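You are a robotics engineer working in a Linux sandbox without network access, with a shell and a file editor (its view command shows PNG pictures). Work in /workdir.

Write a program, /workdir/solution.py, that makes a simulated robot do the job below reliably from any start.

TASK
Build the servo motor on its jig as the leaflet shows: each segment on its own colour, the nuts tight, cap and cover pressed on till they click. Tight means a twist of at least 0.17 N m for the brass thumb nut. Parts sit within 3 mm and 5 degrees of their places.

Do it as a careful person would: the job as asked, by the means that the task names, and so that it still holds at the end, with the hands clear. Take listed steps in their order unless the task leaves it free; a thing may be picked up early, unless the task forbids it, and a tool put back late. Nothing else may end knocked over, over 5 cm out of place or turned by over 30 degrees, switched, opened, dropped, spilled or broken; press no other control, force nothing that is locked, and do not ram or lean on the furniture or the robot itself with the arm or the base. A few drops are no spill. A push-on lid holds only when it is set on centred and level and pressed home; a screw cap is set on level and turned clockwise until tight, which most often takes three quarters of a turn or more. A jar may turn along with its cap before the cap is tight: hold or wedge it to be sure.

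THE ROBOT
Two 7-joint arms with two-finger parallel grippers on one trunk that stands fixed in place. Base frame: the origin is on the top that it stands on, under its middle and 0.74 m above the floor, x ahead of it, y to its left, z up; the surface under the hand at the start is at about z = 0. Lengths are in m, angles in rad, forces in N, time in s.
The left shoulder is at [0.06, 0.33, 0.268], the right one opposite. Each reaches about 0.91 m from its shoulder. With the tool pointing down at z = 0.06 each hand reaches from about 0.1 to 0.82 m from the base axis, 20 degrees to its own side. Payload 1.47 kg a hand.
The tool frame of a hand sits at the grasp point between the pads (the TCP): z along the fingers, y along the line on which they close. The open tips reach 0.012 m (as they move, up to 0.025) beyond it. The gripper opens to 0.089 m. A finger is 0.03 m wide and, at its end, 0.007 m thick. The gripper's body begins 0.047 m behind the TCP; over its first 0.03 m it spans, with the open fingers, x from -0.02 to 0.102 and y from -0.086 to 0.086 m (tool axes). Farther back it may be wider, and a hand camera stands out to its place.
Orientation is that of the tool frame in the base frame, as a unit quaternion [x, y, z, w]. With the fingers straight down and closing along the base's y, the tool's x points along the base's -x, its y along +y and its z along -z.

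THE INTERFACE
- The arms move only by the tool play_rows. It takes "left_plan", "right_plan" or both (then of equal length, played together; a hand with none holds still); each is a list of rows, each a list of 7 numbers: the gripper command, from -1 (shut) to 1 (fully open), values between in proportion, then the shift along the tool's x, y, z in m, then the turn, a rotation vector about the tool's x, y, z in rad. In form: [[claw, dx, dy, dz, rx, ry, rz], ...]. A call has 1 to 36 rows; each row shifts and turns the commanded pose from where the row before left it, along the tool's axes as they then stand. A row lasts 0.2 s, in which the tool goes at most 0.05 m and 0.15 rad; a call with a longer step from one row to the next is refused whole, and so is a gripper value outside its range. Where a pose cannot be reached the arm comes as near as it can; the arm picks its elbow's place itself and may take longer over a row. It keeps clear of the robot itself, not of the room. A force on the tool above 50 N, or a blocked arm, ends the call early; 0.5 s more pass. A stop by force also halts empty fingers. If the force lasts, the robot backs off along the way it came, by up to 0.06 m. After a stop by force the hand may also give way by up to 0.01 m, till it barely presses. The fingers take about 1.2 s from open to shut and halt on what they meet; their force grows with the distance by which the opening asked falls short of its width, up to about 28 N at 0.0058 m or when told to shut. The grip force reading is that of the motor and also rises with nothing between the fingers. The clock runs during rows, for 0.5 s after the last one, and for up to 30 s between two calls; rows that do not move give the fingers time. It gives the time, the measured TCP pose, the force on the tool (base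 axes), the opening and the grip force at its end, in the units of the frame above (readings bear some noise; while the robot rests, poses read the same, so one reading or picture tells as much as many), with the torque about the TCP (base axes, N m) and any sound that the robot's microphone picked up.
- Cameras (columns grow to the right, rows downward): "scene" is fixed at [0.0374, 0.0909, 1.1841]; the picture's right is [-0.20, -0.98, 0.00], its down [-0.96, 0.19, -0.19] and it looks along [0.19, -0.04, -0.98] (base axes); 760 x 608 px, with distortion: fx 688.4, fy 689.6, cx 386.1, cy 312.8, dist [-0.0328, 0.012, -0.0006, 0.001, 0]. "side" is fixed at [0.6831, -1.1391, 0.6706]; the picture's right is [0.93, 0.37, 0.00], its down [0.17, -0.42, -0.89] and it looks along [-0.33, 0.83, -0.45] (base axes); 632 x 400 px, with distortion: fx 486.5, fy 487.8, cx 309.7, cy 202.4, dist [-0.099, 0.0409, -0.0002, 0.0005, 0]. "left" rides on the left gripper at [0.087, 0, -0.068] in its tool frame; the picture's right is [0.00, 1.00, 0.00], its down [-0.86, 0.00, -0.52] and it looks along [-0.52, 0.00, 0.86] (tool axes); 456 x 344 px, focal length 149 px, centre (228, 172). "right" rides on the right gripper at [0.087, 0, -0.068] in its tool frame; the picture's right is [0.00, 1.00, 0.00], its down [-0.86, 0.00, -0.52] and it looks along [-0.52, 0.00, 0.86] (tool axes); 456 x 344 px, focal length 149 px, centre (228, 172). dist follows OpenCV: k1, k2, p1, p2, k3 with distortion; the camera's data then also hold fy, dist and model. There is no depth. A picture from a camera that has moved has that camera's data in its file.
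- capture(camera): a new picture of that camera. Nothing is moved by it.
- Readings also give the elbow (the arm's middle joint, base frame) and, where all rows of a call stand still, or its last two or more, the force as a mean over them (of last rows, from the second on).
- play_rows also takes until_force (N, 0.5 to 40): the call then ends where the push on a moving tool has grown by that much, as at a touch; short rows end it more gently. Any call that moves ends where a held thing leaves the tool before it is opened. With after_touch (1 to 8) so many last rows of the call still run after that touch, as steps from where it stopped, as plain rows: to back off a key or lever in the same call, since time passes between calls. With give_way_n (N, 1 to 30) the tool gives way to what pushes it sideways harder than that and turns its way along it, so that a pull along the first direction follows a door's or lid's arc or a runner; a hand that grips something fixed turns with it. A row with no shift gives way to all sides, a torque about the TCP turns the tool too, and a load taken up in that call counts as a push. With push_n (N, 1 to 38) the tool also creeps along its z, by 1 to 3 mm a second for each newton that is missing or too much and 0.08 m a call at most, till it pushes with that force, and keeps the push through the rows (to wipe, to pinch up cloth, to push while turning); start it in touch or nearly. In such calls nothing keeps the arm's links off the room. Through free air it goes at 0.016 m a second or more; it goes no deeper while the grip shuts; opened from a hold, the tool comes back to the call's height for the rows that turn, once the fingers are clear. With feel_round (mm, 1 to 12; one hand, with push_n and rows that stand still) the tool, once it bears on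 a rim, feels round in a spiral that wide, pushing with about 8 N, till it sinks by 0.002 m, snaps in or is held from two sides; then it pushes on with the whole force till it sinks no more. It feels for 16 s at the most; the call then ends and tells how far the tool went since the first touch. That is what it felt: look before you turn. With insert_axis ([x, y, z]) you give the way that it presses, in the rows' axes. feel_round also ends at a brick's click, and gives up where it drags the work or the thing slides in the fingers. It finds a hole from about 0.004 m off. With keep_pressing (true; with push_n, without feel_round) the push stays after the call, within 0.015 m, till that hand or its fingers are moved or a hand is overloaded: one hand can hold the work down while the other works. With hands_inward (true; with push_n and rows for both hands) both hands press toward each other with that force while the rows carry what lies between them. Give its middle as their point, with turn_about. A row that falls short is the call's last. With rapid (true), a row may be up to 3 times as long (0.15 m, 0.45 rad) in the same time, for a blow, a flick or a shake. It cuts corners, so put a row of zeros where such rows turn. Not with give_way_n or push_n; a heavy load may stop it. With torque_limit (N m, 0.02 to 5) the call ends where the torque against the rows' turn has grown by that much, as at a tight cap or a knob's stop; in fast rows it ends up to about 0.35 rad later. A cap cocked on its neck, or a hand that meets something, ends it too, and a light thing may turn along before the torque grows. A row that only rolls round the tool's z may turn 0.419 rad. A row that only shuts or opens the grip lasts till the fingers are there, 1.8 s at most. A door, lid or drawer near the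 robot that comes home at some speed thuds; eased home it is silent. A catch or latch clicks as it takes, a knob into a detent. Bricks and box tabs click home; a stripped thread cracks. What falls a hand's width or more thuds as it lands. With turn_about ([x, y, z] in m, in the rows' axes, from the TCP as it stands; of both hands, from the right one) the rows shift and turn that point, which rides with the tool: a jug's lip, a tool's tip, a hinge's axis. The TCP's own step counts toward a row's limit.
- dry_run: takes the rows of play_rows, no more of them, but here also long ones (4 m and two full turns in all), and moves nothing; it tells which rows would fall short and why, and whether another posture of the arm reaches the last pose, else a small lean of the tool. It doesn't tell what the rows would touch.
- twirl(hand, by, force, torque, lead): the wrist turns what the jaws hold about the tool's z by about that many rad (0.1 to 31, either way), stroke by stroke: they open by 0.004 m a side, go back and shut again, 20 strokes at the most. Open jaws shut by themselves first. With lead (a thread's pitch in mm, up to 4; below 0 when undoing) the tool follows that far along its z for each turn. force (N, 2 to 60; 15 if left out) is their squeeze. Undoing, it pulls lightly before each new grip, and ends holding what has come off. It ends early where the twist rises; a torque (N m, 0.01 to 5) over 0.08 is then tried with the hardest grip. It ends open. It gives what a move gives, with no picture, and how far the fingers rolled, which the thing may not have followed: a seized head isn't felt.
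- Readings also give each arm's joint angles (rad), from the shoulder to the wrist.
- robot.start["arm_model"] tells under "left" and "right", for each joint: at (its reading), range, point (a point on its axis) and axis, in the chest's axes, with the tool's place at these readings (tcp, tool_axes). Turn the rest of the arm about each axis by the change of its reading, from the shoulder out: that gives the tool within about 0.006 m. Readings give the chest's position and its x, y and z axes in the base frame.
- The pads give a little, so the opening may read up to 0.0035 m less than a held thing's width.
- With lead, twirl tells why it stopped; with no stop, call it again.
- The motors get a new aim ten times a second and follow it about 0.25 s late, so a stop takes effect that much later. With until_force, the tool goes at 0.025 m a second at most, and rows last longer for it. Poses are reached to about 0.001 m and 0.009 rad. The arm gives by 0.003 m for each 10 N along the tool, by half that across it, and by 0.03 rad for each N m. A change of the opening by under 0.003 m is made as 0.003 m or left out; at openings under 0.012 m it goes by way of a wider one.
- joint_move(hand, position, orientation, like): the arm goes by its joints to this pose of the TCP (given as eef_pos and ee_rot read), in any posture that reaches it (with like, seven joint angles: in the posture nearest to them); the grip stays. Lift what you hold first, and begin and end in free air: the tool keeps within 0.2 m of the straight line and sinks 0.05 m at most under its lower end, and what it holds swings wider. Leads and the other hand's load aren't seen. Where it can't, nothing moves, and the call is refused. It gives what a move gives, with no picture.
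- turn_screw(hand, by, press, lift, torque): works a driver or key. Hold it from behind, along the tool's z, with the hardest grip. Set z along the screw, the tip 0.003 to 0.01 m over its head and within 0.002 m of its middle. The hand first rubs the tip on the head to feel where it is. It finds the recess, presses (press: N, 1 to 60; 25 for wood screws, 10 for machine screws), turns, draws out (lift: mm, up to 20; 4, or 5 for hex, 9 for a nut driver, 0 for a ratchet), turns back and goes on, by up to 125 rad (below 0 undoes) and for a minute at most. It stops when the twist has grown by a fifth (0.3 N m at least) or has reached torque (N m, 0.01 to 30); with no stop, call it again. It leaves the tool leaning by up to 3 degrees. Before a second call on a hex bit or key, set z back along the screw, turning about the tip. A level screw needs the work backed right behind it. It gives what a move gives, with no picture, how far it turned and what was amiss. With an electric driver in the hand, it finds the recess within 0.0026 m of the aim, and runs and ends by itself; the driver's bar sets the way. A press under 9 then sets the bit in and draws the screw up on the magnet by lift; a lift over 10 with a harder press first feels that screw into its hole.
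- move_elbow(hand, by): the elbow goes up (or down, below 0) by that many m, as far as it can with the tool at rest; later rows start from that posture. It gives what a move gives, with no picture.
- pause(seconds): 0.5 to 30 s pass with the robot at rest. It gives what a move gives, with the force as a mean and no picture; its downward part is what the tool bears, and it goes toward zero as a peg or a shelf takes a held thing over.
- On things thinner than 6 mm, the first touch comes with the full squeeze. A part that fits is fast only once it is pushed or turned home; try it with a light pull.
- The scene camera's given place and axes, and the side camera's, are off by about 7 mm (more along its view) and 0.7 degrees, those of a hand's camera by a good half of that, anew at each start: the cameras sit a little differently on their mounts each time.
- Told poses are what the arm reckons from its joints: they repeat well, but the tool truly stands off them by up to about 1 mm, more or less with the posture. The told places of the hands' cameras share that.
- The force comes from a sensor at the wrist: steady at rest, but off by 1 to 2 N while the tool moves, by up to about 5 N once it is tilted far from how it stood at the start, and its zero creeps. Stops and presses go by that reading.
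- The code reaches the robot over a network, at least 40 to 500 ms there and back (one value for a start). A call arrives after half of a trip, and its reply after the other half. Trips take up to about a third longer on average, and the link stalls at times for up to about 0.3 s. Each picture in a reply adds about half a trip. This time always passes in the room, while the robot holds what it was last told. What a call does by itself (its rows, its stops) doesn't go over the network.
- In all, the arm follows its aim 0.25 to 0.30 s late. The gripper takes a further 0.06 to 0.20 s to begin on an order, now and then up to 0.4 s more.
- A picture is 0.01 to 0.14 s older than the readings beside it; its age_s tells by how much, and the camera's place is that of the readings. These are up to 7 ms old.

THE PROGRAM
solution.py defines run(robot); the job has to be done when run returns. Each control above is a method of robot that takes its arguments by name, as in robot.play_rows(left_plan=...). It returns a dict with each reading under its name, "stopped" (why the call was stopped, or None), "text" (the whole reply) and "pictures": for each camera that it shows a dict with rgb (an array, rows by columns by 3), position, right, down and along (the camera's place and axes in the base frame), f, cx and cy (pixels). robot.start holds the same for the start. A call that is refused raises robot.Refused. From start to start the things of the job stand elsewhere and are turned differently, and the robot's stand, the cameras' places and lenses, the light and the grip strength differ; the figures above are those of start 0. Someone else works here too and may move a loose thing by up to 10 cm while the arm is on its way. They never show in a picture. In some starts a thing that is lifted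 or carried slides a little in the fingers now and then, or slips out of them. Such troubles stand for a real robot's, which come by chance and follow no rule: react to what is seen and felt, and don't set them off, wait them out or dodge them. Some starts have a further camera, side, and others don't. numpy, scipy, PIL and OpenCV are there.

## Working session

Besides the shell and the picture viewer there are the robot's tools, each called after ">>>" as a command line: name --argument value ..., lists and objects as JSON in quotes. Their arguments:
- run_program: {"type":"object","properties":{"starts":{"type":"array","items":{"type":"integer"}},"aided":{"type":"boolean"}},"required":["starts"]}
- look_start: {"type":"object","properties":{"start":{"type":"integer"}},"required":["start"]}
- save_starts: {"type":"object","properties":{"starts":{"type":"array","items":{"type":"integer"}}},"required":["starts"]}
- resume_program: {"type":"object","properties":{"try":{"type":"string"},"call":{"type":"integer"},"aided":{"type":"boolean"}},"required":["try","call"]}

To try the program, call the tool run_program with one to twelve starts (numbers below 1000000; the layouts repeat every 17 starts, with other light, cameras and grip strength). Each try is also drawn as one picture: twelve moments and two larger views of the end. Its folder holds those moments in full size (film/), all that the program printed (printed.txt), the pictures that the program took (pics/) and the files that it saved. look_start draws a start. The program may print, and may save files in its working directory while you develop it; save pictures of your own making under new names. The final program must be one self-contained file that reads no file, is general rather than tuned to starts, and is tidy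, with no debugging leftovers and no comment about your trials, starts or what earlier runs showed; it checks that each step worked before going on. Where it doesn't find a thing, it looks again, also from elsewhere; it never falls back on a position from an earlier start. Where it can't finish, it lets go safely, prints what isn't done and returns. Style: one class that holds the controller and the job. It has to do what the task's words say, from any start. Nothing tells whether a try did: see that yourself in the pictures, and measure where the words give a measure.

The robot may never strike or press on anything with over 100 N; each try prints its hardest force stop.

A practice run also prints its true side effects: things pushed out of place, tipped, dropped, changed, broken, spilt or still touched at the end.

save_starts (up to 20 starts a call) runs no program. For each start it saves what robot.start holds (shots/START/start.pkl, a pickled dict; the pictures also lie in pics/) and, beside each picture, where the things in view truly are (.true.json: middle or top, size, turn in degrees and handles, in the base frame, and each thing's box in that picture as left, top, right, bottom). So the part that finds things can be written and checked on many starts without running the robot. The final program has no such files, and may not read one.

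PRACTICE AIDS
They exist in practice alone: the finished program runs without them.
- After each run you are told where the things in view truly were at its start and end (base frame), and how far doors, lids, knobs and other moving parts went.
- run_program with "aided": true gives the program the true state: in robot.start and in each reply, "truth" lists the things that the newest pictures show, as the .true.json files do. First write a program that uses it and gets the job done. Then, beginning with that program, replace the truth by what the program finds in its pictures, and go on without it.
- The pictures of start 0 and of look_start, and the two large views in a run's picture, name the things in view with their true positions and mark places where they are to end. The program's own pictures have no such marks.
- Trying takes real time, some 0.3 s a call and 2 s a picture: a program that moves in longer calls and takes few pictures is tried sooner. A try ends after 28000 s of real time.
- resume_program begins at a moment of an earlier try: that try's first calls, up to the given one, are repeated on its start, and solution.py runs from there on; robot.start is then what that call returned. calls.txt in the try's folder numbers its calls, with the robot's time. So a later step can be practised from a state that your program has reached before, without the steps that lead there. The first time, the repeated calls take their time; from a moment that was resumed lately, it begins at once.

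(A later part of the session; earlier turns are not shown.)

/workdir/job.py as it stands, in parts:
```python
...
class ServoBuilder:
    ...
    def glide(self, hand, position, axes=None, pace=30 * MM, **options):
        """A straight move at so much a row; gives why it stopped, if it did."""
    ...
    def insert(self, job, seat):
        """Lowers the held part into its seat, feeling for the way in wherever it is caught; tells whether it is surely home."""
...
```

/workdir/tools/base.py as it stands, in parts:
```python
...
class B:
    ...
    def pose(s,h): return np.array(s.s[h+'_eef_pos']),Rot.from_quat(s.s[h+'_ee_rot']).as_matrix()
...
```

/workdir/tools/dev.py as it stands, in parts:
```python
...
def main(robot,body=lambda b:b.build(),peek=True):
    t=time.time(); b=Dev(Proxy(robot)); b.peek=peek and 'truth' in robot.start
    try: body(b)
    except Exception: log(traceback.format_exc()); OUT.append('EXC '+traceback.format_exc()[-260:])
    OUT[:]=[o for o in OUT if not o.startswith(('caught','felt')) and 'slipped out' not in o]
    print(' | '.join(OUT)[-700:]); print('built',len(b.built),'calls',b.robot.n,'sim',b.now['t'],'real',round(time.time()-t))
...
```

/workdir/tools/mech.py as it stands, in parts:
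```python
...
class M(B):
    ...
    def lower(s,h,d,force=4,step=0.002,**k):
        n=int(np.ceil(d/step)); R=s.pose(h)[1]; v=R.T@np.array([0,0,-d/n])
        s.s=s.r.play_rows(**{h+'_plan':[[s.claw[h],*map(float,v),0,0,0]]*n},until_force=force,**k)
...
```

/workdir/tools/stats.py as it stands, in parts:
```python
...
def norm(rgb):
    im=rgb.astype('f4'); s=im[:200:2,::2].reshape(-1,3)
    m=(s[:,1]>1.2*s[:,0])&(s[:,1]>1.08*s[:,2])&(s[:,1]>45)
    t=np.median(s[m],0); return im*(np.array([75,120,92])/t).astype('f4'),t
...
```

```bash
cd /workdir; cat src/f_job.py
```

```text
    # ------------------------------------------------------------ choosing a grip

    def seat_pose(self, hand, job, yaw):
        x, y, turned = self.jig[hand]
        return np.r_[(x, y) + turn(UP * turned)[:2, :2] @ job.at, turned + yaw]

    def choose(self, parts, grips, seats, foot):
        """The cheapest way to take one of the parts and hold it at one of the seats (poses by hand), or None."""
        best = None
        for hold, part, hand in itertools.product(sorted(grips, key=lambda hold: hold.cost), parts, SIDES):
            if best and hold.cost > best.cost:
                break
            model, spare = SHAPES[part.kind], 0.2 * (hand != self.active)
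            blocks = self.obstacles(without=part)
            turns = np.arange(0, 2 * np.pi - 0.01, model.period) if model.period else ANY_YAW
            take, turned = min((self.awkwardness(hand, *hold_pose(hold, part.pose + (0, 0, angle), part.foot), hold.width + 10 * MM, blocks), angle)
                               for angle in turns)
            if take + hold.cost >= (best.cost if best else np.inf):
                continue
            blocks = self.obstacles(without=part, motor=foot == 0)
            put, seat = min(((self.awkwardness(hand, *hold_pose(hold, seat, foot), hold.width + 6 * MM, blocks), seat) for seat in seats[hand]),
                            key=lambda option: option[0])
            cost = hold.cost + take + put + spare
            if cost < (best.cost if best else np.inf):
                best = Record(cost=cost, hand=hand, part=part, grip=hold, turned=turned, seat=seat)
        return best

    def plan(self, parts, job):
        return self.choose(parts, job.grips, {hand: [self.seat_pose(hand, job, yaw) for yaw in job.yaws] for hand in SIDES}, job.release)

    def free_spots(self, near, without=None):
        """A few open places on the mat that suit both arms, the best first."""
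        spots = GRID[::7, ::7].reshape(-1, 2)
        reach = np.array([np.linalg.norm(spots - arm.shoulder[:2], axis=1) for arm in self.arms.values()])
        spots = spots[(reach.min(0) > 0.25) & (reach.max(0) < 0.62)]
        room = np.minimum(gaps_beside(self.obstacles(without), spots).min(1), self.room[tuple(cell_of(spots).T)][:, 0])
        return spots[np.argsort(0.05 * np.linalg.norm(spots - near, axis=1) - np.minimum(room, 0.11))[:12:4]]

    def plan_relay(self, parts, job):
        """A way to move one of the parts to an open place from which it can be brought to the jig, or None."""
        options = []
        for part in parts:
            model, home, foot = SHAPES[part.kind], part.pose, part.foot
            for spot, yaw in itertools.product(self.free_spots(home[:2], part), np.arange(0, model.period or 1, 45 * DEG)[:8 if model.period else 1]):
                part.pose, part.foot = np.r_[spot, yaw], 0
                onward = self.plan([part], job)
                options += [(onward.cost, part, part.pose)] if onward else []
            part.pose, part.foot = home, foot
        ways = []
        for cost, part, pose in sorted(options, key=lambda option: option[0])[:4]:
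            seats = [pose + (0, 0, angle) for angle in (np.arange(0, 6.2, SHAPES[part.kind].period) if SHAPES[part.kind].period else ANY_YAW)]
            way = self.choose([part], bench_grips(part.kind) + job.grips * bool(part.foot), dict.fromkeys(SIDES, seats), 0)
            if way:
                way.cost += cost + 3
                ways.append(way)
        return min(ways, key=lambda way: way.cost, default=None)

    # ------------------------------------------------------------ taking and putting

    def come_down(self, hand, position, axes, spare=0):
        """To a pose by way of the free air above it; tells whether it met something on the way down."""
        if self.held:
            self.carry(position + UP * spare, axes)
            self.move(hand, np.minimum(self.hover(hand, position + UP * spare, axes, 8 * MM), self.aims[hand][0] + (1, 1, 0)))
        else:
            self.travel(hand, self.hover(hand, position + UP * spare, axes), axes)
        return self.lower(hand, position[2], force=6, pace=4 * MM)

    def take(self, way):
        """Closes the fingers on a part whose exact pose is known."""
        hand, part, hold = way.hand, way.part, way.grip
        position, axes = hold_pose(hold, part.pose + (0, 0, way.turned), part.foot)
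        self.set_opening(hand, hold.width + 10 * MM)
        if self.come_down(hand, position, axes):
            part.lost = True
            raise RuntimeError(f'the fingers met something on their way down to the {part.kind}')
        width = self.set_opening(hand, hold.width - 2 * MM if part.kind == 'seal' else 0)
        if abs(width - hold.width + MM) > 3.5 * MM:
            self.set_opening(hand, hold.width + 10 * MM)
            part.lost = True
            raise RuntimeError(f'the fingers did not close on the {part.kind}')
        miss = (self.pose(hand)[0] - position) @ axes * (1, 0, 1)
        self.loose = others(self.loose, part)
        self.held = Record(hand=hand, part=part, grip=Record(width=hold.width, axes=hold.axes, position=hold.position + hold.axes @ miss))

    def foot_height(self):
        return self.height(self.held.hand) - self.held.grip.position[2]

    def let_go(self, parts, seat, foot):
        """Opens the fingers a little and enters the part in a list at its new place."""
        held, self.held = self.held, None
        held.part.pose, held.part.foot = seat, foot
        parts.append(held.part)
        self.set_opening(held.hand, held.grip.width + 6 * MM)

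    def put_down(self, seat):
        hand, hold = self.held.hand, self.held.grip
        if not self.come_down(hand, *hold_pose(hold, seat, 6 * MM)):
            self.lower(hand, hold.position[2] - 3 * MM, force=3, pace=1.5 * MM)
        self.let_go(self.loose, seat, 0)

    def clear_hands(self):
        """Ends with empty hands in free air."""
        if self.held:
            hand, hold = self.held.hand, self.held.grip
            seats = [np.r_[spot, yaw] for spot in self.free_spots(self.pose(hand)[0][:2]) for yaw in ANY_YAW]
            blocks = self.obstacles()
            self.put_down(min(seats, key=lambda seat: self.awkwardness(hand, *hold_pose(hold, seat), hold.width + 6 * MM, blocks)))
        if self.active:
            self.rise(self.active)

    def fetch(self, job):
        """Ends holding a part for this step, by way of an open place if no hand can bring it straight; gives its seat."""
        for _ in range(6):
            parts = self.candidates(job.kind)
            parts = [part for part in parts if part.foot] or parts
            for _ in range(4):
                way = None if parts[0].foot else self.plan(parts, job)
                if not way or way.cost > 7:
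                    way = min(filter(None, (way, self.plan_relay(parts, job))), key=lambda way: way.cost, default=None)
                if not way:
                    raise RuntimeError(f'no hand can take the {job.kind}')
                if way.part.seen_by == way.hand or way.part.foot:
                    break
                self.inspect(way.hand, way.part, yaw_of(hold_pose(way.grip, way.part.pose + (0, 0, way.turned))[1]))
                way.part.seen_by, parts = way.hand, [way.part]
            way.part.seen_by = None
            self.take(way)
            if norm(way.seat[:2] - self.jig[way.hand][:2]) < 80 * MM:
                return way.seat
            self.put_down(way.seat)
            self.rise(way.hand)
        raise RuntimeError(f'no hand can bring the {job.kind} to the jig')

    # ------------------------------------------------------------ fitting

    def insert(self, job, seat):
        """Lowers the held part into its seat, feeling for the way in wherever it is caught; tells whether it is surely home."""
        hand, hold = self.held.hand, self.held.grip
        position, axes = hold_pose(hold, seat, job.release)
        touched = self.come_down(hand, *hold_pose(hold, seat, job.entry + 5 * MM), spare=3 * MM)
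        beyond = 2.5 * MM if job.release == job.foot or job.kind == 'nut' else 0
        upright, caught = job.kind.endswith('segment'), []
        for probe in PROBES:
            touched = touched or self.lower(hand, position[2] - beyond, force=3 if upright else 4, pace=1.8 * MM)
            above = self.foot_height() - job.release
            if above < 1.5 * MM:
                return touched and job.release == job.foot
            print('caught', job.kind, round(self.foot_height() / MM, 1))
            stuck, touched = sum(abs(above - earlier) < MM for earlier in caught), False
            caught.append(above)
            if upright:
                self.rise(hand, self.height(hand) + 2.5 * MM)
                self.glide(hand, np.r_[position[:2] + turn(UP * seat[2])[:2, :2] @ probe, self.aims[hand][0][2]], pace=1.5 * MM, until_force=3)
            elif stuck and above < 5 * MM:
                return False
            elif stuck > 1:
                break
            else:
                self.follow(hand, [self.aims[hand]] * 3, push_n=6, feel_round=4 + 2 * stuck, insert_axis=np.round(-UP @ axes, 3).tolist())
        raise RuntimeError(f'the {job.kind} does not go into its place')

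    def press(self, hand, forces):
        """Pushes down harder and harder; tells whether something clicked home."""
        for force in forces:
            self.lower(hand, self.height(hand) - 4 * MM - force * 0.35 * MM, force, pace=MM)
            if 'snap' in self.now['text'] or 'click' in self.now['text']:
                return True
        return False

    def easiest(self, job, holds, foot, without):
        """Of these ways to have the fingers on a fitted part, the best: its hand, the hold, and the tool's position and axes."""
        def cost(hand, hold, position, axes):
            change = 0.2 * norm(turn_between(self.pose(hand)[1], axes)) + (hand != self.active)
            return hold.cost + change + self.awkwardness(hand, position, axes, hold.width, blocks)

        blocks = self.obstacles(without)
        return min(((hand, hold, *hold_pose(hold, self.seat_pose(hand, job, yaw), foot)) for hand in SIDES for hold in holds for yaw in job.yaws),
                   key=lambda option: cost(*option))

    def check(self, job, part):
        """Feels for the top of a part that should be in its place, and presses it home where it needs that."""
        self.clear_hands()
        hand, touch, position, axes = self.easiest(job, job.touches, job.foot, part)
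        self.set_opening(hand, touch.width)
        if not self.come_down(hand, position + UP * 5 * MM, axes, spare=job.entry - job.foot):
            self.lower(hand, position[2] - 4 * MM)
        above, clicked = self.height(hand) - position[2], False
        print('felt', job.kind, round(above / MM, 1))
        if job.clicks and -2 * MM < above < 4 * MM:
            clicked = self.press(hand, (15, 28, 40))
            print('pressed', clicked, round((self.height(hand) - position[2]) / MM, 1))
        elif 1.5 * MM < above < job.release - job.foot + 4 * MM:
            self.press(hand, (12,))
            self.rise(hand, self.height(hand) + 5 * MM)
            self.lower(hand, position[2] - 4 * MM)
            above = self.height(hand) - position[2]
            print('pressed', round(above / MM, 1))
        if not clicked and (job.clicks or abs(above) > 2 * MM):
            self.built, part.foot, part.lost = others(self.built, part), job.foot + above, above < -2 * MM
            self.loose.append(part)
            raise RuntimeError(f'the {job.kind} is not in its place')

    def fit(self, job):
        """One try at one step."""
        seat = self.seat_pose(self.active, job, job.yaws[0])
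        part = next((part for part in self.loose if part.kind == job.kind and part.lost and part.foot is None
                     and norm(part.pose[:2] - seat[:2]) < 12 * MM), None)
        if part:
            self.loose, home = others(self.loose, part), False
            part.pose, part.foot, part.lost = seat, job.foot, False
            self.built.append(part)
        else:
            seat = self.fetch(job)
            hand, part = self.held.hand, self.held.part
            home = self.insert(job, seat)
            if job.clicks:
                home = self.press(hand, (10, 20))
            self.let_go(self.built, seat, job.foot)
        part.job = job
        if job.kind == 'nut':
            self.spin(part, 31, 0.07, job.release)
        if not home:
            self.check(job, part)

    def spin(self, nut, angle, torque, foot):
        """Turns a nut clockwise by so much, or until it takes this twist; gives how far it turned if it did, else None."""
        hand, _, position, axes = self.easiest(nut.job, [grip(34, 6.5)], foot, nut)
        if norm(self.pose(self.active)[0] - position) < 6 * MM:
            hand = self.active
        else:
            self.rise(self.active)
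            self.set_opening(hand, 34 * MM)
            self.come_down(hand, position, axes)
        turned = 0
        while angle - turned > 0.5:
            stopped = self.note(hand, self.robot.twirl(hand=hand, by=angle - turned, torque=torque, lead=1.0))
            self.opening[hand] = self.width(hand)
            turned += abs(self.now['fingers rolled'])
            if 'twist' in stopped or 'too hard' in stopped:
                return turned
            if 'nothing' in stopped or self.now['fingers rolled'] == 0:
                break
        return None

    def tighten(self):
        """Runs the nuts down onto the shield, then tightens them in turn until none of them gives any more."""
        nuts = [part for part in self.built if part.kind == 'nut']
        for nut in nuts:
            self.spin(nut, 25, 0.07, 106 * MM)
        for _ in range(4):
            turns = [self.spin(nut, 12, 0.22, 105 * MM) for nut in nuts]
            if None not in turns and max(turns) < 1:
                break
        if None in turns:
            raise RuntimeError('a nut does not come tight')

    # ------------------------------------------------------------ the job

    def segment_step(self, pocket, filled):
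        grips = segment_grips((pocket - 1) % 6 in filled, (pocket + 1) % 6 in filled, 1 if pocket % 2 else -1)
        touches = [grip(0, 51, yaw, at=(3, 0)) for yaw in (np.pi / 2, -np.pi / 2)]
        return step(self.colours[pocket] + ' segment', grips, touches, 28, 34, 32 * heading(POCKETS[pocket]), POCKETS[pocket:pocket + 1])

    def segment_steps(self):
        """The segments in turn round the jig, ending at the pocket whose segment is easiest to hold aslant."""
        def cost(pocket):
            job = self.segment_step(pocket, range(6))
            way = self.plan(self.candidates(job.kind), job)
            return way.cost if way else np.inf

        last = min(range(6), key=cost)
        order = [(last + 1 + k) % 6 for k in range(6)]
        return [self.segment_step(pocket, order[:k]) for k, pocket in enumerate(order)]

    def do(self, action, *arguments):
        """Tries a step until it has worked."""
        for attempt in range(TRIES, 0, -1):
            try:
                self.clear_hands()
                return action(*arguments)
            except (RuntimeError, self.robot.Refused) as trouble:
                print(trouble)
                if attempt == 1:
                    raise

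    def build(self):
        self.get_bearings()
        self.do(self.fit, FIRST_BEARING)
        for job in self.segment_steps() + UP_TO_NUTS:
            self.do(self.fit, job)
        self.do(self.tighten)
        for job in AFTER_NUTS:
            self.do(self.fit, job)
        self.clear_hands()
        self.park(self.active)


def run(robot):
    ServoBuilder(robot).build()
```

```bash
cd /workdir; ls runs | tr '\n' ' '; echo; ls tools; grep -H -A1 "## SLIP" runs/04*/log.txt | grep "##" | cut -c1-170; echo; grep -H "## over" runs/042_start{0,2,4,5,7,8,11}/log.txt | python3 -c "
import sys,re
import numpy as np
for l in sys.stdin:
    m=re.search(r'start(\d+).*## over (.*) inhand err \[(.*)\] tilt (.*)',l)
    e=np.array(m[3].split(),float)
    if np.linalg.norm(e)>2.0 or float(m[4])>1.5: print(m[1],m[2],e,m[4])
"; grep -h "## over" runs/042_start{0,2,4,5,7,8,11}/log.txt | wc -l
```

```text
002_start0 003_start0 004_start0 005_start0 006_start0 007_start0 008_start0 008_start108 008_start126 008_start18 008_start36 008_start54 008_start72 008_start90 009_start144 009_start162 009_start180 009_start198 009_start216 009_start234 009_start252 009_start270 009_start288 010_start0 011_start0 012_start0 013_start0 014_start0 015_start0 016_start0 017_start0 018_start0 019_start0 020_start0 021_start0 022_start0 023_start0 024_start0 025_start0 026_start0 027_start0 028_start0 029_start0 030_start1 031_start1 032_start1 033_start1 034_start1 035_start2 035_start3 036_start1 037_start1 038_start0 039_start2 039_start4 039_start5 039_start6 040_start1 040_start6 040_start7 041_start7 042_start0 042_start1004 042_start1005 042_start1006 042_start11 042_start2 042_start4 042_start5 042_start7 042_start8 
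__pycache__
ba0.py
base.py
brief.py
build.py
crop.py
dev.py
geo.py
jigfit.py
mech.py
off.py
plancheck.py
recheck.py
sec.sh
stats.py
tile.py
times.py
vis.py
wrapper.py
runs/040_start6/log.txt:## SLIP housing after 7s foot 11 d_jig 211
runs/042_start1005/log.txt:## SLIP bearing after 13s foot 142 d_jig 154
runs/042_start1005/log.txt-## x the bearing slipped out of the
runs/042_start2/log.txt:## SLIP bearing after 6s foot 150 d_jig 116
runs/042_start2/log.txt:## SLIP nut after 7s foot 11 d_jig 243
runs/042_start2/log.txt:## SLIP nut after 4s foot 136 d_jig 54
runs/042_start2/log.txt:## SLIP cap after 8s foot 173 d_jig 107
runs/042_start4/log.txt:## SLIP green segment after 10s foot 91 d_jig 123
runs/042_start4/log.txt:## SLIP bearing after 8s foot 18 d_jig 160
runs/042_start4/log.txt:## SLIP seal after 9s foot 101 d_jig 122
runs/042_start8/log.txt:## SLIP seal after 10s foot 75 d_jig 137

0 green segment [-13.8   1.   11. ] 3
0 green segment [-13.6   1.3  10.7] 2
0 housing [0.3 2.1 5.2] 2
5 red segment [ 1.1  0.2 -0.3] 2
5 green segment [ 0.8  0.3 -0.4] 2
5 red segment [-0.7 -0.3 -0.4] 2
5 housing [ 2.1 -0.4  4.4] 4
8 green segment [0.6 0.2 5.7] 1
101
```

```bash
cd /workdir; cat tools/brief.py tools/sec.sh; python3 tools/brief.py runs/042_start7 | cut -c1-260
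```

```text
import sys,re
for d in sys.argv[1:]:
    o='== '+d
    for l in open(d+'/log.txt'):
        if not l.startswith('##'): continue
        l=l[3:].strip()
        if 'STEP' in l: o+='\n'+l[10:].replace(' call ','@').replace(' segment','S')+':'
        elif l.startswith('inspect'):
            e=[float(x) for x in re.search(r'err \[(.*)\]',l)[1].split()]
            if max(map(abs,e))>1.6: o+=' insp'+str(e)
        elif l.startswith(('lifted','over','grasp')):
            e=[float(x) for x in re.search(r'\[(.*)\]',l)[1].split()]
            if max(map(abs,e))>1.6 or not l.endswith(('tilt 0','tilt 1','tilt 2')): o+=' '+l.split()[0]+str(e)+l.split('tilt')[1]
        elif l.startswith(('caught','felt','pressed')): o+=' '+l[0]+l.split()[-1]
        elif l.startswith('done'):
            e=[float(x) for x in re.search(r'\[(.*)\]',l)[1].split()]
            o+=' ok' if max(map(abs,e))<2.1 and l.endswith(('dz 0 tilt 0','dz 0 tilt 1','dz 1 tilt 0')) else ' done'+l[l.index('['):]
        elif l.startswith(('take','jig')): pass
        else: o+=' <'+l[:70]+'>'
    print(re.sub(r'\n([\w@]+): ok(?=\n|$)',r' \1',o))
awk -v p="$2" -v n=$3 -v k=${4:-1} '$0~p{c++; if(c==k)f=1} f&&n-->0' /workdir/runs/$1/log.txt | grep -v capture | sed -E 's/ t=[0-9]+//; s/play_ //; s/\[[0-9]+\] ?//; s/  +/ /g; s/until_force/uf/; s/\[ /[/; s/the (left|right) tool went since the first touch/went/; s/.push_n.: 6, //; s/it sank and bears again, or is held from two sides/SANK/' | cut -c1-${W:-150}
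== runs/042_start7
bearing@70: f-0.4 ok yellowS@98 greenS@123 redS@144 yellowS@166 greenS@191
redS@216: c33.7 c33.5 c33.4 c33.7 ok ring@251 rotor@272
housing@294: f-0.4 ok
bearing@323: f0.0 ok shield@352
nut@374: c115.2 f-0.4
nut@407: f-0.4 done[-0.1  0. ] dz -1 tilt 0
nut@439: f-0.5
seal@517: f0.0 ok spacer@545 pulley@567
cover@588:
cap@632:
```

```bash
cd /workdir; python3 tools/brief.py runs/042_start0 | cut -c1-330 | head -30; grep -n "stopped" runs/042_start0/log.txt | head -3 | cut -c1-200; n=$(grep -n "arm was stopped" runs/042_start0/log.txt | head -1 | cut -d: -f1); sed -n "$((n-16)),$((n+14))p" runs/042_start0/log.txt | cut -c1-210; ls runs/042_start0 | grep png | tr '\n' ' ' | cut -c1-1500
```

```text
== runs/042_start0
bearing@75: f0.0 ok
greenS@103: <the left arm was stopped: stopped in row 30 (left hand): the force on > <the left arm was stopped: stopped in row 3 (left hand): the force on t> <the left arm was stopped: stopped in row 4 (left hand): the force on t> <the left arm was stopped: stopped in row 4 (left hand): the force on t>
greenS@136: over[-13.8, 1.0, 11.0] 3 c45.5 c45.4 c45.1 c45.5 c45.3 c45.3 c45.3 c45.3 c45.5 <the green segment does not go into its place> over[-13.6, 1.3, 10.7] 2 greenS@187
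redS@208: c33.3 c34.0 ok yellowS@235 greenS@257 redS@298
yellowS@319: c33.0 c34.0 ok ring@346 rotor@367
housing@392: over[0.3, 2.1, 5.2] 2 f-0.2 ok
bearing@421: insp[1.8, -1.2] grasp[2.0, 0.1, 0.0] 0 c126.1 f0.2 ok
shield@451: c114.2 c108.5 c98.1 c96.4 c96.5 f8.1 <the shield is not in its place>
shield@485: <the fingers met something on their way down to the shield>
shield@491: <the shield is not to be seen>
shield@545: <the shield is not to be seen>
shield@600: <the shield is not to be seen>
shield@653: <the shield is not to be seen>
shield@705: <the shield is not to be seen>
shield@760: <the shield is not to be seen>
129:## the left arm was stopped: stopped in row 30 (left hand): the force on the tool passed its limit at 64 N (the readings are from after the stop); the commanded pose is now the measured one
133:## the left arm was stopped: stopped in row 3 (left hand): the force on the tool passed its limit at 50 N (the readings are from after the stop); the commanded pose is now the measured one
137:## the left arm was stopped: stopped in row 4 (left hand): the force on the tool passed its limit at 50 N (the readings are from after the stop); the commanded pose is now the measured one
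104 t=171 play_ l [338.7   0.5 134.8] y=60 w=0.0 F=[0.1, 0.5, -0.5]   [205] 
105 t=175 joint l [409.  -87.5 135.3] y=-111 w=0.0 F=[-0.1, 0.7, 0.0]  [0.9, 0.3, -0.0, 1.9, 0.0, 0.9, 2.1] [207] 
106 t=176 play_ l [408.4 -87.4 106.4] y=-111 w=0.0 F=[0.1, 0.4, -0.2]   [208] 
107 capture left
## inspect green segment left shift [-1.4 -0.5] err [-0.9 -0. ] 0.0 0
## take green segment left cost 5.5 gripcost 1.8 seat [183. 108. 225.]
108 t=178 play_ l [408.4 -87.4 106.6] y=-111 w=27.9 F=[0.2, 0.7, -0.2]   [210] 
109 t=179 play_ l [408.5 -87.1 151.4] y=-111 w=27.9 F=[0.3, 0.7, -0.2]   [211] 
110 t=181 joint l [442.1   0.6 150.3] y=-112 w=27.9 F=[1.0, 1.0, 0.5]  [0.5, 0.2, 0.1, 2.1, 0.4, 0.8, 1.5] [211] 
111 t=186 play_ l [442.1   0.8  54.6] y=-112 w=27.9 F=[0.9, 0.5, 0.3] {'until_force': 6}  [214] 
112 t=188 play_ l [442.    0.8  54.6] y=-112 w=17.9 F=[0.6, 1.0, 0.7]   [215] 
113 capture left
## grasp green segment inhand err [-0.3  0.1 -0.5] tilt 1
114 t=189 play_ l [442.3   0.6  61.7] y=-112 w=17.9 F=[0.7, 0.5, -0.2]   [217] 
115 t=190 play_ l [442.2   0.6 150.7] y=-112 w=17.9 F=[0.7, 0.7, -0.9]   [218] 
116 t=198 play_ l [201.6 118.6  64.5] y=152 w=17.9 F=[1.0, 1.5, -1.5]   [225] row 30: the force on the tool passed its limit at 64 N (the readings are from after the stop)
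## the left arm was stopped: stopped in row 30 (left hand): the force on the tool passed its limit at 64 N (the readings are from after the stop); the commanded pose is now the measured one
117 t=199 play_ l [202.2 118.5  71.4] y=152 w=17.9 F=[0.7, 0.6, -1.7]   [227] 
118 t=200 play_ l [201.7 118.6 121. ] y=152 w=17.9 F=[0.7, 0.6, -1.6]   [228] 
119 t=202 play_ l [201.1 117.6  76. ] y=151 w=17.9 F=[0.0, 1.2, -1.1]   [230] row 3: the force on the tool passed its limit at 50 N (the readings are from after the stop)
## the left arm was stopped: stopped in row 3 (left hand): the force on the tool passed its limit at 50 N (the readings are from after the stop); the commanded pose is now the measured one
120 t=203 play_ l [201.2 117.5  83. ] y=151 w=17.9 F=[0.5, 0.9, -2.1]   [231] 
121 t=204 play_ l [201.2 117.6 124.2] y=151 w=17.9 F=[1.1, 0.5, -1.6]   [232] 
122 t=205 play_ l [200.9 116.8  74.9] y=151 w=17.9 F=[0.6, 0.0, -2.2]   [233] row 4: the force on the tool passed its limit at 50 N (the readings are from after the stop)
## the left arm was stopped: stopped in row 4 (left hand): the force on the tool passed its limit at 50 N (the readings are from after the stop); the commanded pose is now the measured one
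123 t=207 play_ l [201.2 116.1  82.1] y=151 w=17.9 F=[0.5, 1.1, -2.1]   [235] 
124 t=208 play_ l [201.2 116.7 123.1] y=151 w=17.9 F=[0.5, 0.7, -2.1]   [236] 
125 t=209 play_ l [201.5 113.9  76.1] y=151 w=17.9 F=[0.5, 0.8, -1.9]   [237] row 4: the force on the tool passed its limit at 50 N (the readings are from after the stop)
## the left arm was stopped: stopped in row 4 (left hand): the force on the tool passed its limit at 50 N (the readings are from after the stop); the commanded pose is now the measured one
126 t=211 play_ l [201.5 114.   83.2] y=151 w=17.9 F=[0.4, 1.0, -1.8]   [238] 
127 t=212 play_ l [202.  114.4 124.5] y=151 w=17.9 F=[0.7, 0.5, -1.8]   [239] 
0009_look.png 0011_look.png 0014_look.png 0016_look.png 0019_look.png 0021_look.png 0023_look.png 0025_look.png 0031_look.png 0033_look.png 0036_look.png 0038_look.png 0040_look.png 0042_look.png 0044_look.png 0046_look.png 0049_look.png 0052_look.png 0054_look.png 0056_look.png 0058_look.png 0065_look.png 0068_look.png 0070_look.png 0072_look.png 0075_look.png 0078_look.png 0084_grasp_bearing.png 0091_over_bearing.png 0101_done_bearing.png 0107_look.png 0113_grasp_green_segment.png 0132_over_green_segment.png 0138_look.png 0144_grasp_green_segment.png 0151_over_green_segment.png 0184_over_green_segment.png 0190_look.png 0196_grasp_green_segment.png 0203_over_green_segment.png 0206_done_green_segment.png 0211_look.png 0217_grasp_red_segment.png 0224_over_red_segment.png 0233_done_red_segment.png 0238_look.png 0244_grasp_yellow_segment.png 0252_over_yellow_segment.png 0255_done_yellow_segment.png 0261_look.png 0267_grasp_green_segment.png 0274_over_green_segment.png 0280_look.png 0286_grasp_green_segment.png 0293_over_green_segment.png 0296_done_green_segment.png 0301_look.png 0307_grasp_red_segment.png 0314_over_red_segment.png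 0317_done_red_segment.png 0322_look.png 0328_grasp_yellow_segment.png 0335_over_yellow_segment.png 0344_done_yellow_segment.png 0349_look.png 0355_grasp_ring.png 0362_over_ring.png 0365_done_ring.png 0374_look.png 0380_grasp_rotor.png 0387_over_rotor.png 0390_done_rotor.png 0395_look.png 0401_grasp_housing.png 0408_over_housing.png 0419_done_housing.pn
```

```bash
cd /workdir; cat tools/tile.py; sed -n "146,166p" runs/042_start0/log.txt | cut -c1-170; cd runs/042_start0; python3 -c "
import cv2,numpy as np
ims=[cv2.imread(f) for f in ['0113_grasp_green_segment.png','0132_over_green_segment.png','0144_grasp_green_segment.png','0151_over_green_segment.png']]
ims=[cv2.resize(i[90:290,128:328],None,fx=1.6,fy=1.6,interpolation=cv2.INTER_CUBIC) for i in ims]
cv2.imwrite('/workdir/v/a.png',np.hstack(ims))"
```

```text
import sys,cv2,numpy as np
# tile.py out scale cols x0 y0 x1 y1 files...
o,s,c=sys.argv[1],float(sys.argv[2]),int(sys.argv[3]);x0,y0,x1,y1=map(int,sys.argv[4:8])
ims=[]
for f in sys.argv[8:]:
    im=cv2.resize(cv2.imread(f)[y0:y1,x0:x1],None,fx=s,fy=s,interpolation=cv2.INTER_CUBIC); cv2.putText(im,f.split('/')[-1][:-4],(4,16),0,.55,(255,255,0),1); ims.append(im)
while len(ims)%c: ims.append(0*ims[0])
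cv2.imwrite(o,np.vstack([np.hstack(ims[i:i+c]) for i in range(0,len(ims),c)]))
130 t=215 play_ l [187.6  79.9  65.6] y=120 w=17.9 F=[0.2, 0.6, -2.3]   [243] 
131 t=216 play_ l [187.7  79.8  60.1] y=120 w=17.9 F=[0.6, 0.7, -2.1] {'until_force': 6}  [244] 
132 capture left
## over green segment inhand err [-0.3  0.5  0.1] tilt 0
133 t=218 play_ l [187.6  79.3  54.6] y=120 w=17.9 F=[0.2, 0.8, -0.7] {'until_force': 3}  [246] row 7: TOUCH
134 t=220 play_ l [187.6  79.3  54.5] y=120 w=24.1 F=[0.1, 0.8, -0.8]   [246] 
135 t=221 play_ l [187.4  80.   61.8] y=120 w=24.1 F=[0.3, 0.3, -0.9]   [247] 
136 t=222 play_ l [187.   79.9 102.7] y=120 w=24.1 F=[0.6, 1.1, -0.6]   [248] 
## ==== STEP green segment call 136
137 t=224 joint l [ 98.4 108.8 106.4] y=166 w=24.1 F=[0.3, 0.7, -0.1]  [1.4, -0.7, 0.0, 3.0, 0.0, 0.9, 1.1] [249] 
138 capture left
## inspect green segment left shift [ 0.2 -0.4] err [-0.8 -0.4] 0.4 0
## take green segment left cost 0.1 gripcost 0.0 seat [311.6  15.9 150.3]
139 t=225 play_ l [ 98.6 108.6 106.5] y=166 w=27.9 F=[0.2, 0.7, -0.1]   [250] 
140 t=227 joint l [183.2  86.8 106.8] y=120 w=27.9 F=[-0.2, 0.4, 0.2]  [1.1, -0.5, 0.0, 2.9, 0.0, 0.8, 0.0] [251] 
141 t=228 play_ l [182.8  87.5  96.2] y=120 w=27.9 F=[-0.4, 0.9, -0.3]   [252] 
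142 t=231 play_ l [183.4  86.6  55.9] y=120 w=27.9 F=[0.2, 0.8, 0.2] {'until_force': 6}  [253] 
143 t=232 play_ l [183.4  86.7  56. ] y=120 w=17.9 F=[0.4, 0.5, 0.4]   [254] 
144 capture left
## grasp green segment inhand err [-0.4  0.2 -0.5] tilt 0
145 t=234 play_ l [182.9  86.3  63. ] y=120 w=17.9 F=[0.2, 0.6, -1.0]   [255] 
```

View /workdir/v/a.png

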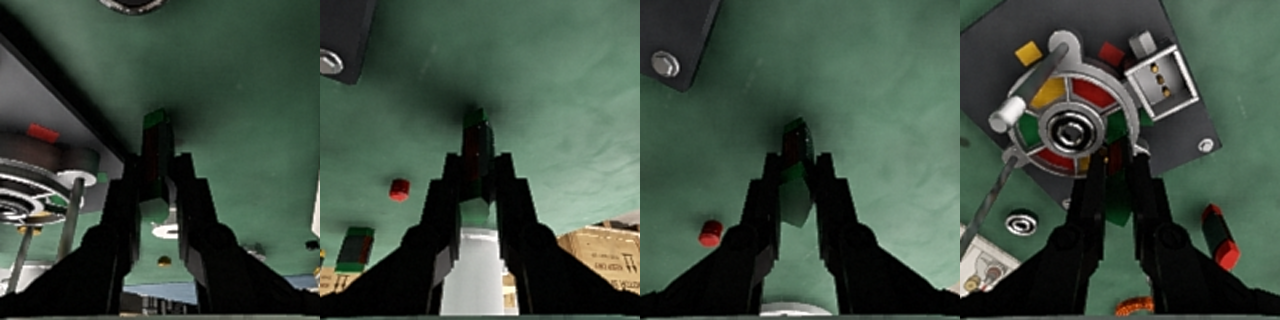

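```bash
cd /workdir; sed -n 112,122p runs/042_start0/calls.txt | cut -c1-200; cat > solution.py <<'E'
import sys; sys.path.insert(0,'/workdir/tools')
from dev import *
import dev
def body(b):
    h='left'; b.opening[h]=0
    print(b.pose(h)[0],b.now['left_joint angles'],b.now['left_elbow'])
    for z in (.09,.075,.066):
        t=b.lower(h,z,force=5,pace=.003); print(z,t,b.pose(h)[0],b.now['left_wrist_force'],b.now['left_wrist_torque'],b.now['left_joint angles'])
    for cam in ('scene','side','left'):
        try: cv2.imwrite(f'dbg_{cam}.png',b.robot.r.capture(camera=cam)['pictures'][cam]['rgb'][:,:,::-1])
        except Exception as e: print(e)
    p,a=b.aims[h]
    for pace in (.02,.035):
        b.glide(h,np.r_[p[:2],.121]); print('fast',pace,b.glide(h,np.r_[p[:2],.0656],pace=pace),b.pose(h)[0])
def run(robot): dev.main(robot,body)
E
```

```text
112 187.6 s play_rows
113 187.7 s capture
114 188.7 s play_rows
115 190.3 s play_rows
116 197.5 s play_rows
117 198.8 s play_rows
118 200.0 s play_rows
119 201.5 s play_rows
120 202.7 s play_rows
121 203.9 s play_rows
122 205.4 s play_rows
```

>>> resume_program --try "042_start0" --call 118 --aided true

```text
start 0: the program ran to its end; ended at 211 s after 10 calls; force stops 2, the hardest at 64 N; side effects: sm segment is still touched; picture: runs/043_start0/film.png
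truly, at the start (base frame, m): motor bearing middle [0.169, 0.106, 0.005], turned 122.0 degrees; motor bearing middle [0.465, 0.078, 0.005], turned -80.0 degrees; yellow stator segment middle [0.329, 0.353, 0.026], turned 98.0 degrees; green stator segment middle [0.44, -0.007, 0.026], turned -22.0 degrees; red stator segment middle [0.354, 0.257, 0.026], turned 170.0 degrees; yellow stator segment middle [0.247, 0.526, 0.026], turned -173.0 degrees; green stator segment middle [0.209, 0.354, 0.026], turned 116.0 degrees; red stator segment middle [0.291, 0.172, 0.026], turned -33.0 degrees; orange bus ring middle [0.452, 0.333, 0.005], turned 64.0 degrees; blue stator housing middle [0.151, -0.071, 0.034], turned -170.0 degrees; servo rotor middle [0.079, -0.17, 0.07], turned -94.0 degrees; front shield middle [0.426, -0.364, 0.014], turned 91.0 degrees; brown lip seal middle [0.292, -0.245, 0.005], turned -33.0 degrees; black shaft spacer middle [0.548, -0.343, 0.005], turned 97.0 degrees; toothed pulley middle [0.143, -0.433, 0.011], turned 170.0 degrees; brass thumb nut middle [0.248, -0.102, 0.007], turned -54.0 degrees
truly, at the end (base frame, m): motor bearing middle [0.34, 0.0, 0.033], turned 168.0 degrees; motor bearing middle [0.465, 0.078, 0.005], turned -80.0 degrees; yellow stator segment middle [0.329, 0.353, 0.026], turned 98.0 degrees; green stator segment middle [0.193, 0.121, 0.043], turned -117.0 degrees; red stator segment middle [0.354, 0.257, 0.026], turned 170.0 degrees; yellow stator segment middle [0.247, 0.526, 0.026], turned -173.0 degrees; green stator segment middle [0.209, 0.354, 0.026], turned 116.0 degrees; red stator segment middle [0.291, 0.172, 0.026], turned -33.0 degrees; orange bus ring middle [0.452, 0.333, 0.005], turned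 64.0 degrees; blue stator housing middle [0.151, -0.071, 0.034], turned -170.0 degrees; servo rotor middle [0.079, -0.17, 0.07], turned -94.0 degrees; front shield middle [0.426, -0.364, 0.014], turned 91.0 degrees; brown lip seal middle [0.292, -0.245, 0.005], turned -33.0 degrees; black shaft spacer middle [0.548, -0.343, 0.005], turned 97.0 degrees; toothed pulley middle [0.143, -0.433, 0.011], turned 170.0 degrees; brass thumb nut middle [0.248, -0.102, 0.007], turned -54.0 degrees
[0.2 0.1 0.1] [0.623, -0.335, 0.216, 2.676, 0.262, 1.121, 0.169] [0.014, 0.3491, 0.5622]
0.09 False [0.2 0.1 0.1] [0.6, 1.3, -1.8] [-0.17, 0.12, 0.08] [0.623, -0.25, 0.229, 2.712, 0.271, 1.0, 0.157]
0.075 False [0.2 0.1 0.1] [0.6, 0.8, -1.4] [-0.12, 0.1, 0.05] [0.623, -0.204, 0.234, 2.726, 0.274, 0.941, 0.154]
0.066 False [0.2 0.1 0.1] [0.6, 1.7, -1.7] [-0.19, 0.1, 0.14] [0.623, -0.178, 0.237, 2.733, 0.278, 0.902, 0.15]
fast 0.02  [0.2 0.1 0.1]
fast 0.035 stopped in row 2 (left hand): the force on the tool passed its limit at 50 N (the readings are from after the stop); the commanded pose is now the measured one [0.2 0.1 0.1]

built 0 calls 7 sim 210.6 real 15
```

```bash
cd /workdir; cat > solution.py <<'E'
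import sys; sys.path.insert(0,'/workdir/tools')
from dev import *
import dev
def body(b):
    h='left'; b.opening[h]=0
    p,a=b.aims[h]
    for end,pace in ((.12,.035),(.09,.035),(.078,.035),(.071,.035),(.0656,.02),(.0656,.035)):
        b.glide(h,np.r_[p[:2],end+.055],pace=.015); print(end,pace,b.glide(h,np.r_[p[:2],end],pace=pace)[:90],b.pose(h)[0]*1000)
def run(robot): dev.main(robot,body)
E
```

```text
(no output)
```

>>> resume_program --try "042_start0" --call 118

```text
start 0: the program ran to its end; ended at 214 s after 12 calls; force stops 2, the hardest at 50 N; side effects: sm segment is still touched; picture: runs/044_start0/film.png
truly, at the start (base frame, m): motor bearing middle [0.169, 0.106, 0.005], turned 122.0 degrees; motor bearing middle [0.465, 0.078, 0.005], turned -80.0 degrees; yellow stator segment middle [0.329, 0.353, 0.026], turned 98.0 degrees; green stator segment middle [0.44, -0.007, 0.026], turned -22.0 degrees; red stator segment middle [0.354, 0.257, 0.026], turned 170.0 degrees; yellow stator segment middle [0.247, 0.526, 0.026], turned -173.0 degrees; green stator segment middle [0.209, 0.354, 0.026], turned 116.0 degrees; red stator segment middle [0.291, 0.172, 0.026], turned -33.0 degrees; orange bus ring middle [0.452, 0.333, 0.005], turned 64.0 degrees; blue stator housing middle [0.151, -0.071, 0.034], turned -170.0 degrees; servo rotor middle [0.079, -0.17, 0.07], turned -94.0 degrees; front shield middle [0.426, -0.364, 0.014], turned 91.0 degrees; brown lip seal middle [0.292, -0.245, 0.005], turned -33.0 degrees; black shaft spacer middle [0.548, -0.343, 0.005], turned 97.0 degrees; toothed pulley middle [0.143, -0.433, 0.011], turned 170.0 degrees; brass thumb nut middle [0.248, -0.102, 0.007], turned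 -54.0 degrees
truly, at the end (base frame, m): motor bearing middle [0.34, 0.0, 0.033], turned 168.0 degrees; motor bearing middle [0.465, 0.078, 0.005], turned -80.0 degrees; yellow stator segment middle [0.329, 0.353, 0.026], turned 98.0 degrees; green stator segment middle [0.193, 0.12, 0.043], turned -118.0 degrees; red stator segment middle [0.354, 0.257, 0.026], turned 170.0 degrees; yellow stator segment middle [0.247, 0.526, 0.026], turned -173.0 degrees; green stator segment middle [0.209, 0.354, 0.026], turned 116.0 degrees; red stator segment middle [0.291, 0.172, 0.026], turned -33.0 degrees; orange bus ring middle [0.452, 0.333, 0.005], turned 64.0 degrees; blue stator housing middle [0.151, -0.071, 0.034], turned -170.0 degrees; servo rotor middle [0.079, -0.17, 0.07], turned -94.0 degrees; front shield middle [0.426, -0.364, 0.014], turned 91.0 degrees; brown lip seal middle [0.292, -0.245, 0.005], turned -33.0 degrees; black shaft spacer middle [0.548, -0.343, 0.005], turned 97.0 degrees; toothed pulley middle [0.143, -0.433, 0.011], turned 170.0 degrees; brass thumb nut middle [0.248, -0.102, 0.007], turned -54.0 degrees
0.12 0.035  [201.9 117.8 119.4]
0.09 0.035  [201.4 118.1  89.3]
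0.078 0.035  [201.  118.6  77. ]
0.071 0.035 stopped in row 2 (left hand): the force on the tool passed its limit at 50 N (the readings [201.9 118.8  72.1]
0.0656 0.02  [201.2 118.5  66. ]
0.0656 0.035 stopped in row 2 (left hand): the force on the tool passed its limit at 50 N (the readings [201.3 118.3  72.3]

built 0 calls 12 sim 214.3 real 17
```

```bash
cd /workdir; python3 tools/brief.py runs/042_start{2,4,5,8,11} runs/040_start{1,6,7} | cut -c1-230 | grep -v "not to be seen" | tr '\n' '|' | sed 's/|==/\n==/g' | cut -c1-1900; W=190 sh tools/sec.sh 042_start0 'STEP shield' 48 | tail -30
```

```text
== runs/042_start2|bearing@73: f0.2 ok yellowS@103 greenS@125 redS@146 yellowS@167 greenS@188|redS@210: c32.7 c33.0 c33.3 c34.1 ok ring@244 rotor@267|housing@292: f0.1 ok|bearing@321: <SLIP bearing after 6s foot 150 d_jig 116> <-> [-0.2  5.9  5. ] tilt 0> <the bearing slipped out of the fingers>|bearing@337: f0.4 ok|shield@379: c111.8 ok|nut@405: f0.1|nut@435: <SLIP nut after 7s foot 11 d_jig 243> <-> [-198.3  181.4    7. ] tilt 0> <the nut slipped out of the fingers>|nut@450: f-0.3|nut@487: c115.2 f4.9 p4.8 <the nut is not in its place>|nut@521: <SLIP nut after 4s foot 136 d_jig 54> <-> [ -1.1  -0.4 118. ] tilt 0> <the nut slipped out of the fingers>|nut@530: f-0.2 done[-0.6 -0.2] dz -1 tilt 0|seal@665: c124.4 f0.3 ok spacer@693 pulley@715|cover@736: c35.9 f1.0 p-0.1|cap@774: <SLIP cap after 8s foot 173 d_jig 107> <the cap slipped out of the fingers>|cap@788: c167.8 c167.8 c163.6 f-4.0 <the cap is not in its place>
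== runs/042_start4|bearing@70: f0.1 ok|greenS@101: <SLIP green segment after 10s foot 91 d_jig 123> <-> [-12.   15.5  26. ] tilt 0> <the green segment slipped out of the fingers> greenS@116 redS@145 yellowS@166|greenS@187: c32.7 c33.3 ok redS@215 yellowS@239|ring@263: f-1.3 ok rotor@296|housing@321: f0.0 ok|bearing@350: <SLIP bearing after 8s foot 18 d_jig 160> <-> [-52.9  21.7   5. ] tilt 0> <the bearing slipped out of the fingers>|bearing@366: f0.6 ok shield@402|nut@425: f-0.2 done[-0.5 -0.3] dz -1 tilt 0|nut@454: f-0.4|nut@483: f-0.2|seal@586: <SLIP seal after 9s foot 101 d_jig 122> <-> [  5.3 -34.6   5. ] tilt 0> <the seal slipped out of the fingers>|seal@600: f4.0 p0.1 ok spacer@639 pulley@660|cover@681:|cap@705: f0.8 p-0.6
== runs/042_start5|bearing@72: c32.7 f-0.4 ok yellowS@101|greenS@123: c32.7 ok|redS@148: c33.2 ok|yellowS@172: c33.5 c32.5 c33.5 c33.2 c33.4 ok|greenS@249: c32.9 c33.7 ok redS@276 ring@297 rotor@319|housing@343: over[2.1, -0.4, 4.4] 4 c88.6 c87.9 c75.4 c73.3 f26.8 p27.0 <the housing is not in its place>|housing@380: <the fingers met something on their way down to the housing>
== runs/042_start8|bearing@76: f0.1 ok|yellowS@105: c33.4 c34.0 c33.8 c33.9 c33.3 c33.8 ok|greenS@144: c33.9 c32.6 c33.9 c33.9 c32.6 c33.8 c33.8 ok|redS@188: c33.5 ok|yellowS@212: c33.3 ok|greenS@236: over[0.6, 0.2, 5.7] 1 c32.4 ok|redS@284: c33.2 c33.8 c33.3 ok ring@318 rotor@341|housing@362: f0.3 ok|bearing@394: f0.6 ok shield@426|nut@451: f0.0|nut@480: f-0.2|nut@516: f0.1 done[-0.4 -0.4] dz -1 tilt 0|seal@604: <SLIP seal after 10s foot 75 d_jig 137> <-> [-35.1 -45.6   5. ] tilt 0> <the seal slipped out of the fingers>|seal@618: f0.5 ok spacer@653 pulley@675|cover@697: f1.2 p0.1|cap@733:
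== runs/042_start11|bearing@76: c33.3 f0.3 ok yellowS@105 greenS@126 redS@151 yellowS@175|greenS@197: c34.0 c33.6 ok redS@228|ring@275: <the fingers met something on their way down to the ring> ring@285
== runs/040_start1|bearing@73: f-0.1 ok rotor@101|housing@122: f6.3 p4.7 <the housing is not in its place>|housing@153: grasp[3.3, -0.4, 1.3] 2 over[6.8, -0.3, 2.2] 1 f6.3 p0.0 ok|bearing@203: insp[58.5, -8.0] <the bearing is no longer where it was seen>|bearing@208: insp[-0.6, -1.8] grasp[1.7, -0.3, -0.6] 0 over[1.8, 0.5, -0.9] 0 c125.8 f0.0 ok shield@246|seal@272: f0.5 ok spacer@301 pulley@322|cover@343:|cap@371: c166.3
== runs/040_start6|bearing@77: <the fingers did not close on the bearing>|bearing@89: over[-2.1, 0.6, -0.5] 0 c32.2 f0.8 ok rotor@128|housing@153: <SLIP housing after 7s foot 11 d_jig 211> <-> [-3.8 10.8 34. ] tilt 0> <the housing slipped out of the fingers>|housing@167: over[0.5, 2.7, 7.6] 3 f-0.3 ok|bearing@204: c126.3 f0.9 ok|shield@237: c111.4 ok|seal@265: f-0.1 ok spacer@293 pulley@314|cover@335: c35.4|cap@364: <the left arm cannot carry the cap there> <the left arm cannot carry the cap there> <the left arm cannot carry the cap there> <the left arm cannot carry the cap there> <the left arm cannot carry the cap there> <the left a
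== runs/040_start7|bearing@75: f-0.5 ok rotor@104|housing@128: over[0.4, 1.8, 0.5] 1 f0.0 ok|bearing@157: f0.3 ok shield@186|seal@208: c125.2 f0.1 ok spacer@238 pulley@260|cover@281:|cap@330: <the left arm was stopped: stopped (left hand): the force on the tool p>|cap@334:|
465 r [340.5 0.3 218.1] y=-135 w=38.7 F=[-0.1, 0.3, -1.4] 
466 r [340.5 0.2 214.8] y=-135 w=38.7 F=[-0.3, 0.7, -1.2] {'uf': 6} 
## over shield inhand err [-0.3 -1. 1.4] tilt 0
468 r [340.9 -0. 156.1] y=-135 w=38.7 F=[0.1, 0.4, -1.1] {'uf': 4} row 36: TOUCH
## caught shield 114.2
469 r [336.7 -0.4 150.6] y=-138 w=38.7 F=[0.7, 0.5, -1.0] {'feel_round': 4} row 3: SANK went: [-0.0049, -0.0012, -0.0051]
470 r [336.8 -0.2 150.4] y=-138 w=38.7 F=[0.4, 0.7, -1.7] {'uf': 4} row 3: TOUCH
## caught shield 108.5
471 r [334. 0. 140.] y=-135 w=38.4 F=[1.3, 2.4, -1.4] {'feel_round': np.int64(4)} row 3: SANK went: [-0.0033, -0.0002, -0.0101]
472 r [334. 0.1 140. ] y=-135 w=38.4 F=[0.6, 1.9, -1.9] {'uf': 4} row 3: TOUCH
## caught shield 98.1
473 r [334.1 1. 138.2] y=-133 w=38.7 F=[0.8, 1.2, 0.3] {'feel_round': np.int64(4)} row 3: SANK went: [0.0001, 0.0007, -0.0018]
474 r [334.1 0.9 138.3] y=-133 w=38.7 F=[0.5, 1.0, 0.0] {'uf': 4} row 3: TOUCH
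## caught shield 96.4
475 r [334. 1. 138.2] y=-133 w=38.7 F=[0.7, 0.9, -1.1] {'feel_round': np.int64(4)} row 3: SANK went: [-0.0003, -0.0001, 0.0001]
476 r [334.2 1.2 138.4] y=-133 w=38.7 F=[0.2, 1.0, -0.1] {'uf': 4} row 3: TOUCH
## caught shield 96.5
477 r [334.2 1.2 138.4] y=-133 w=44.5 F=[0.0, 0.6, 0.4] 
478 r [334. 0.9 145.3] y=-133 w=44.5 F=[0.0, 0.4, -0.5] 
479 r [334. 1. 210.4] y=-133 w=44.5 F=[0.1, 0.3, 0.2] 
480 r [334. 1. 210.1] y=-133 w=28.3 F=[0.2, 0.4, 0.3] 
481 r [334.3 1.1 224.4] y=-133 w=28.3 F=[-0.4, 0.7, 0.6] 
482 joint r [340.9 0.2 224.9] y=-135 w=28.3 F=[0.0, 0.7, 0.5] [0.8, -0.1, 0.0, 2.2, 0.0, 1.1, 0.1] 
483 r [341.4 0.4 151.9] y=-135 w=28.3 F=[-0.4, 0.4, 0.8] {'uf': 6} row 20: TOUCH
## felt shield 8.1
## the shield is not in its place
484 r [341. 0.6 158.4] y=-135 w=28.3 F=[0.1, 0.5, 0.6] 
485 r [340.4 0.5 215.9] y=-135 w=28.3 F=[-0.1, 0.4, 0.2] 
## ==== STEP shield call 485
## take shield right cost 3.0 gripcost 0.0 seat [351. 192. 240.]
```

```bash
cd /workdir/runs/042_start7; python3 - <<'E'
import cv2,numpy as np,glob
fs=sorted(glob.glob('*.png')); out=[]
for k in ('ring','rotor','housing','shield','nut','seal','spacer','pulley','cover','cap'):
    g=[f for f in fs if 'grasp_'+k in f][0]; l=[f for f in fs if f<g and 'look' in f][-1]
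    s={'ring':1.6,'rotor':1.4,'housing':1.1,'shield':1.2}.get(k,3.5); r=int(100/s)
    im=cv2.imread(l); cy=int(172-149*.6)+(10 if s<2 else 0)
    im=cv2.copyMakeBorder(im,60,60,60,60,0)
    out.append(cv2.resize(im[60+cy-r:60+cy+r,288-r:288+r],(240,240),interpolation=cv2.INTER_CUBIC))
cv2.imwrite('/workdir/v/a.png',np.vstack([np.hstack(out[:5]),np.hstack(out[5:])]))
E
cd ../042_start1006; ls *.png | tail -4; python3 /workdir/tools/tile.py /workdir/v/b.png 1.4 2 0 0 456 250 $(ls *look.png | tail -4)
```

```text
0781_look.png
0784_look.png
0787_look.png
film.png
```

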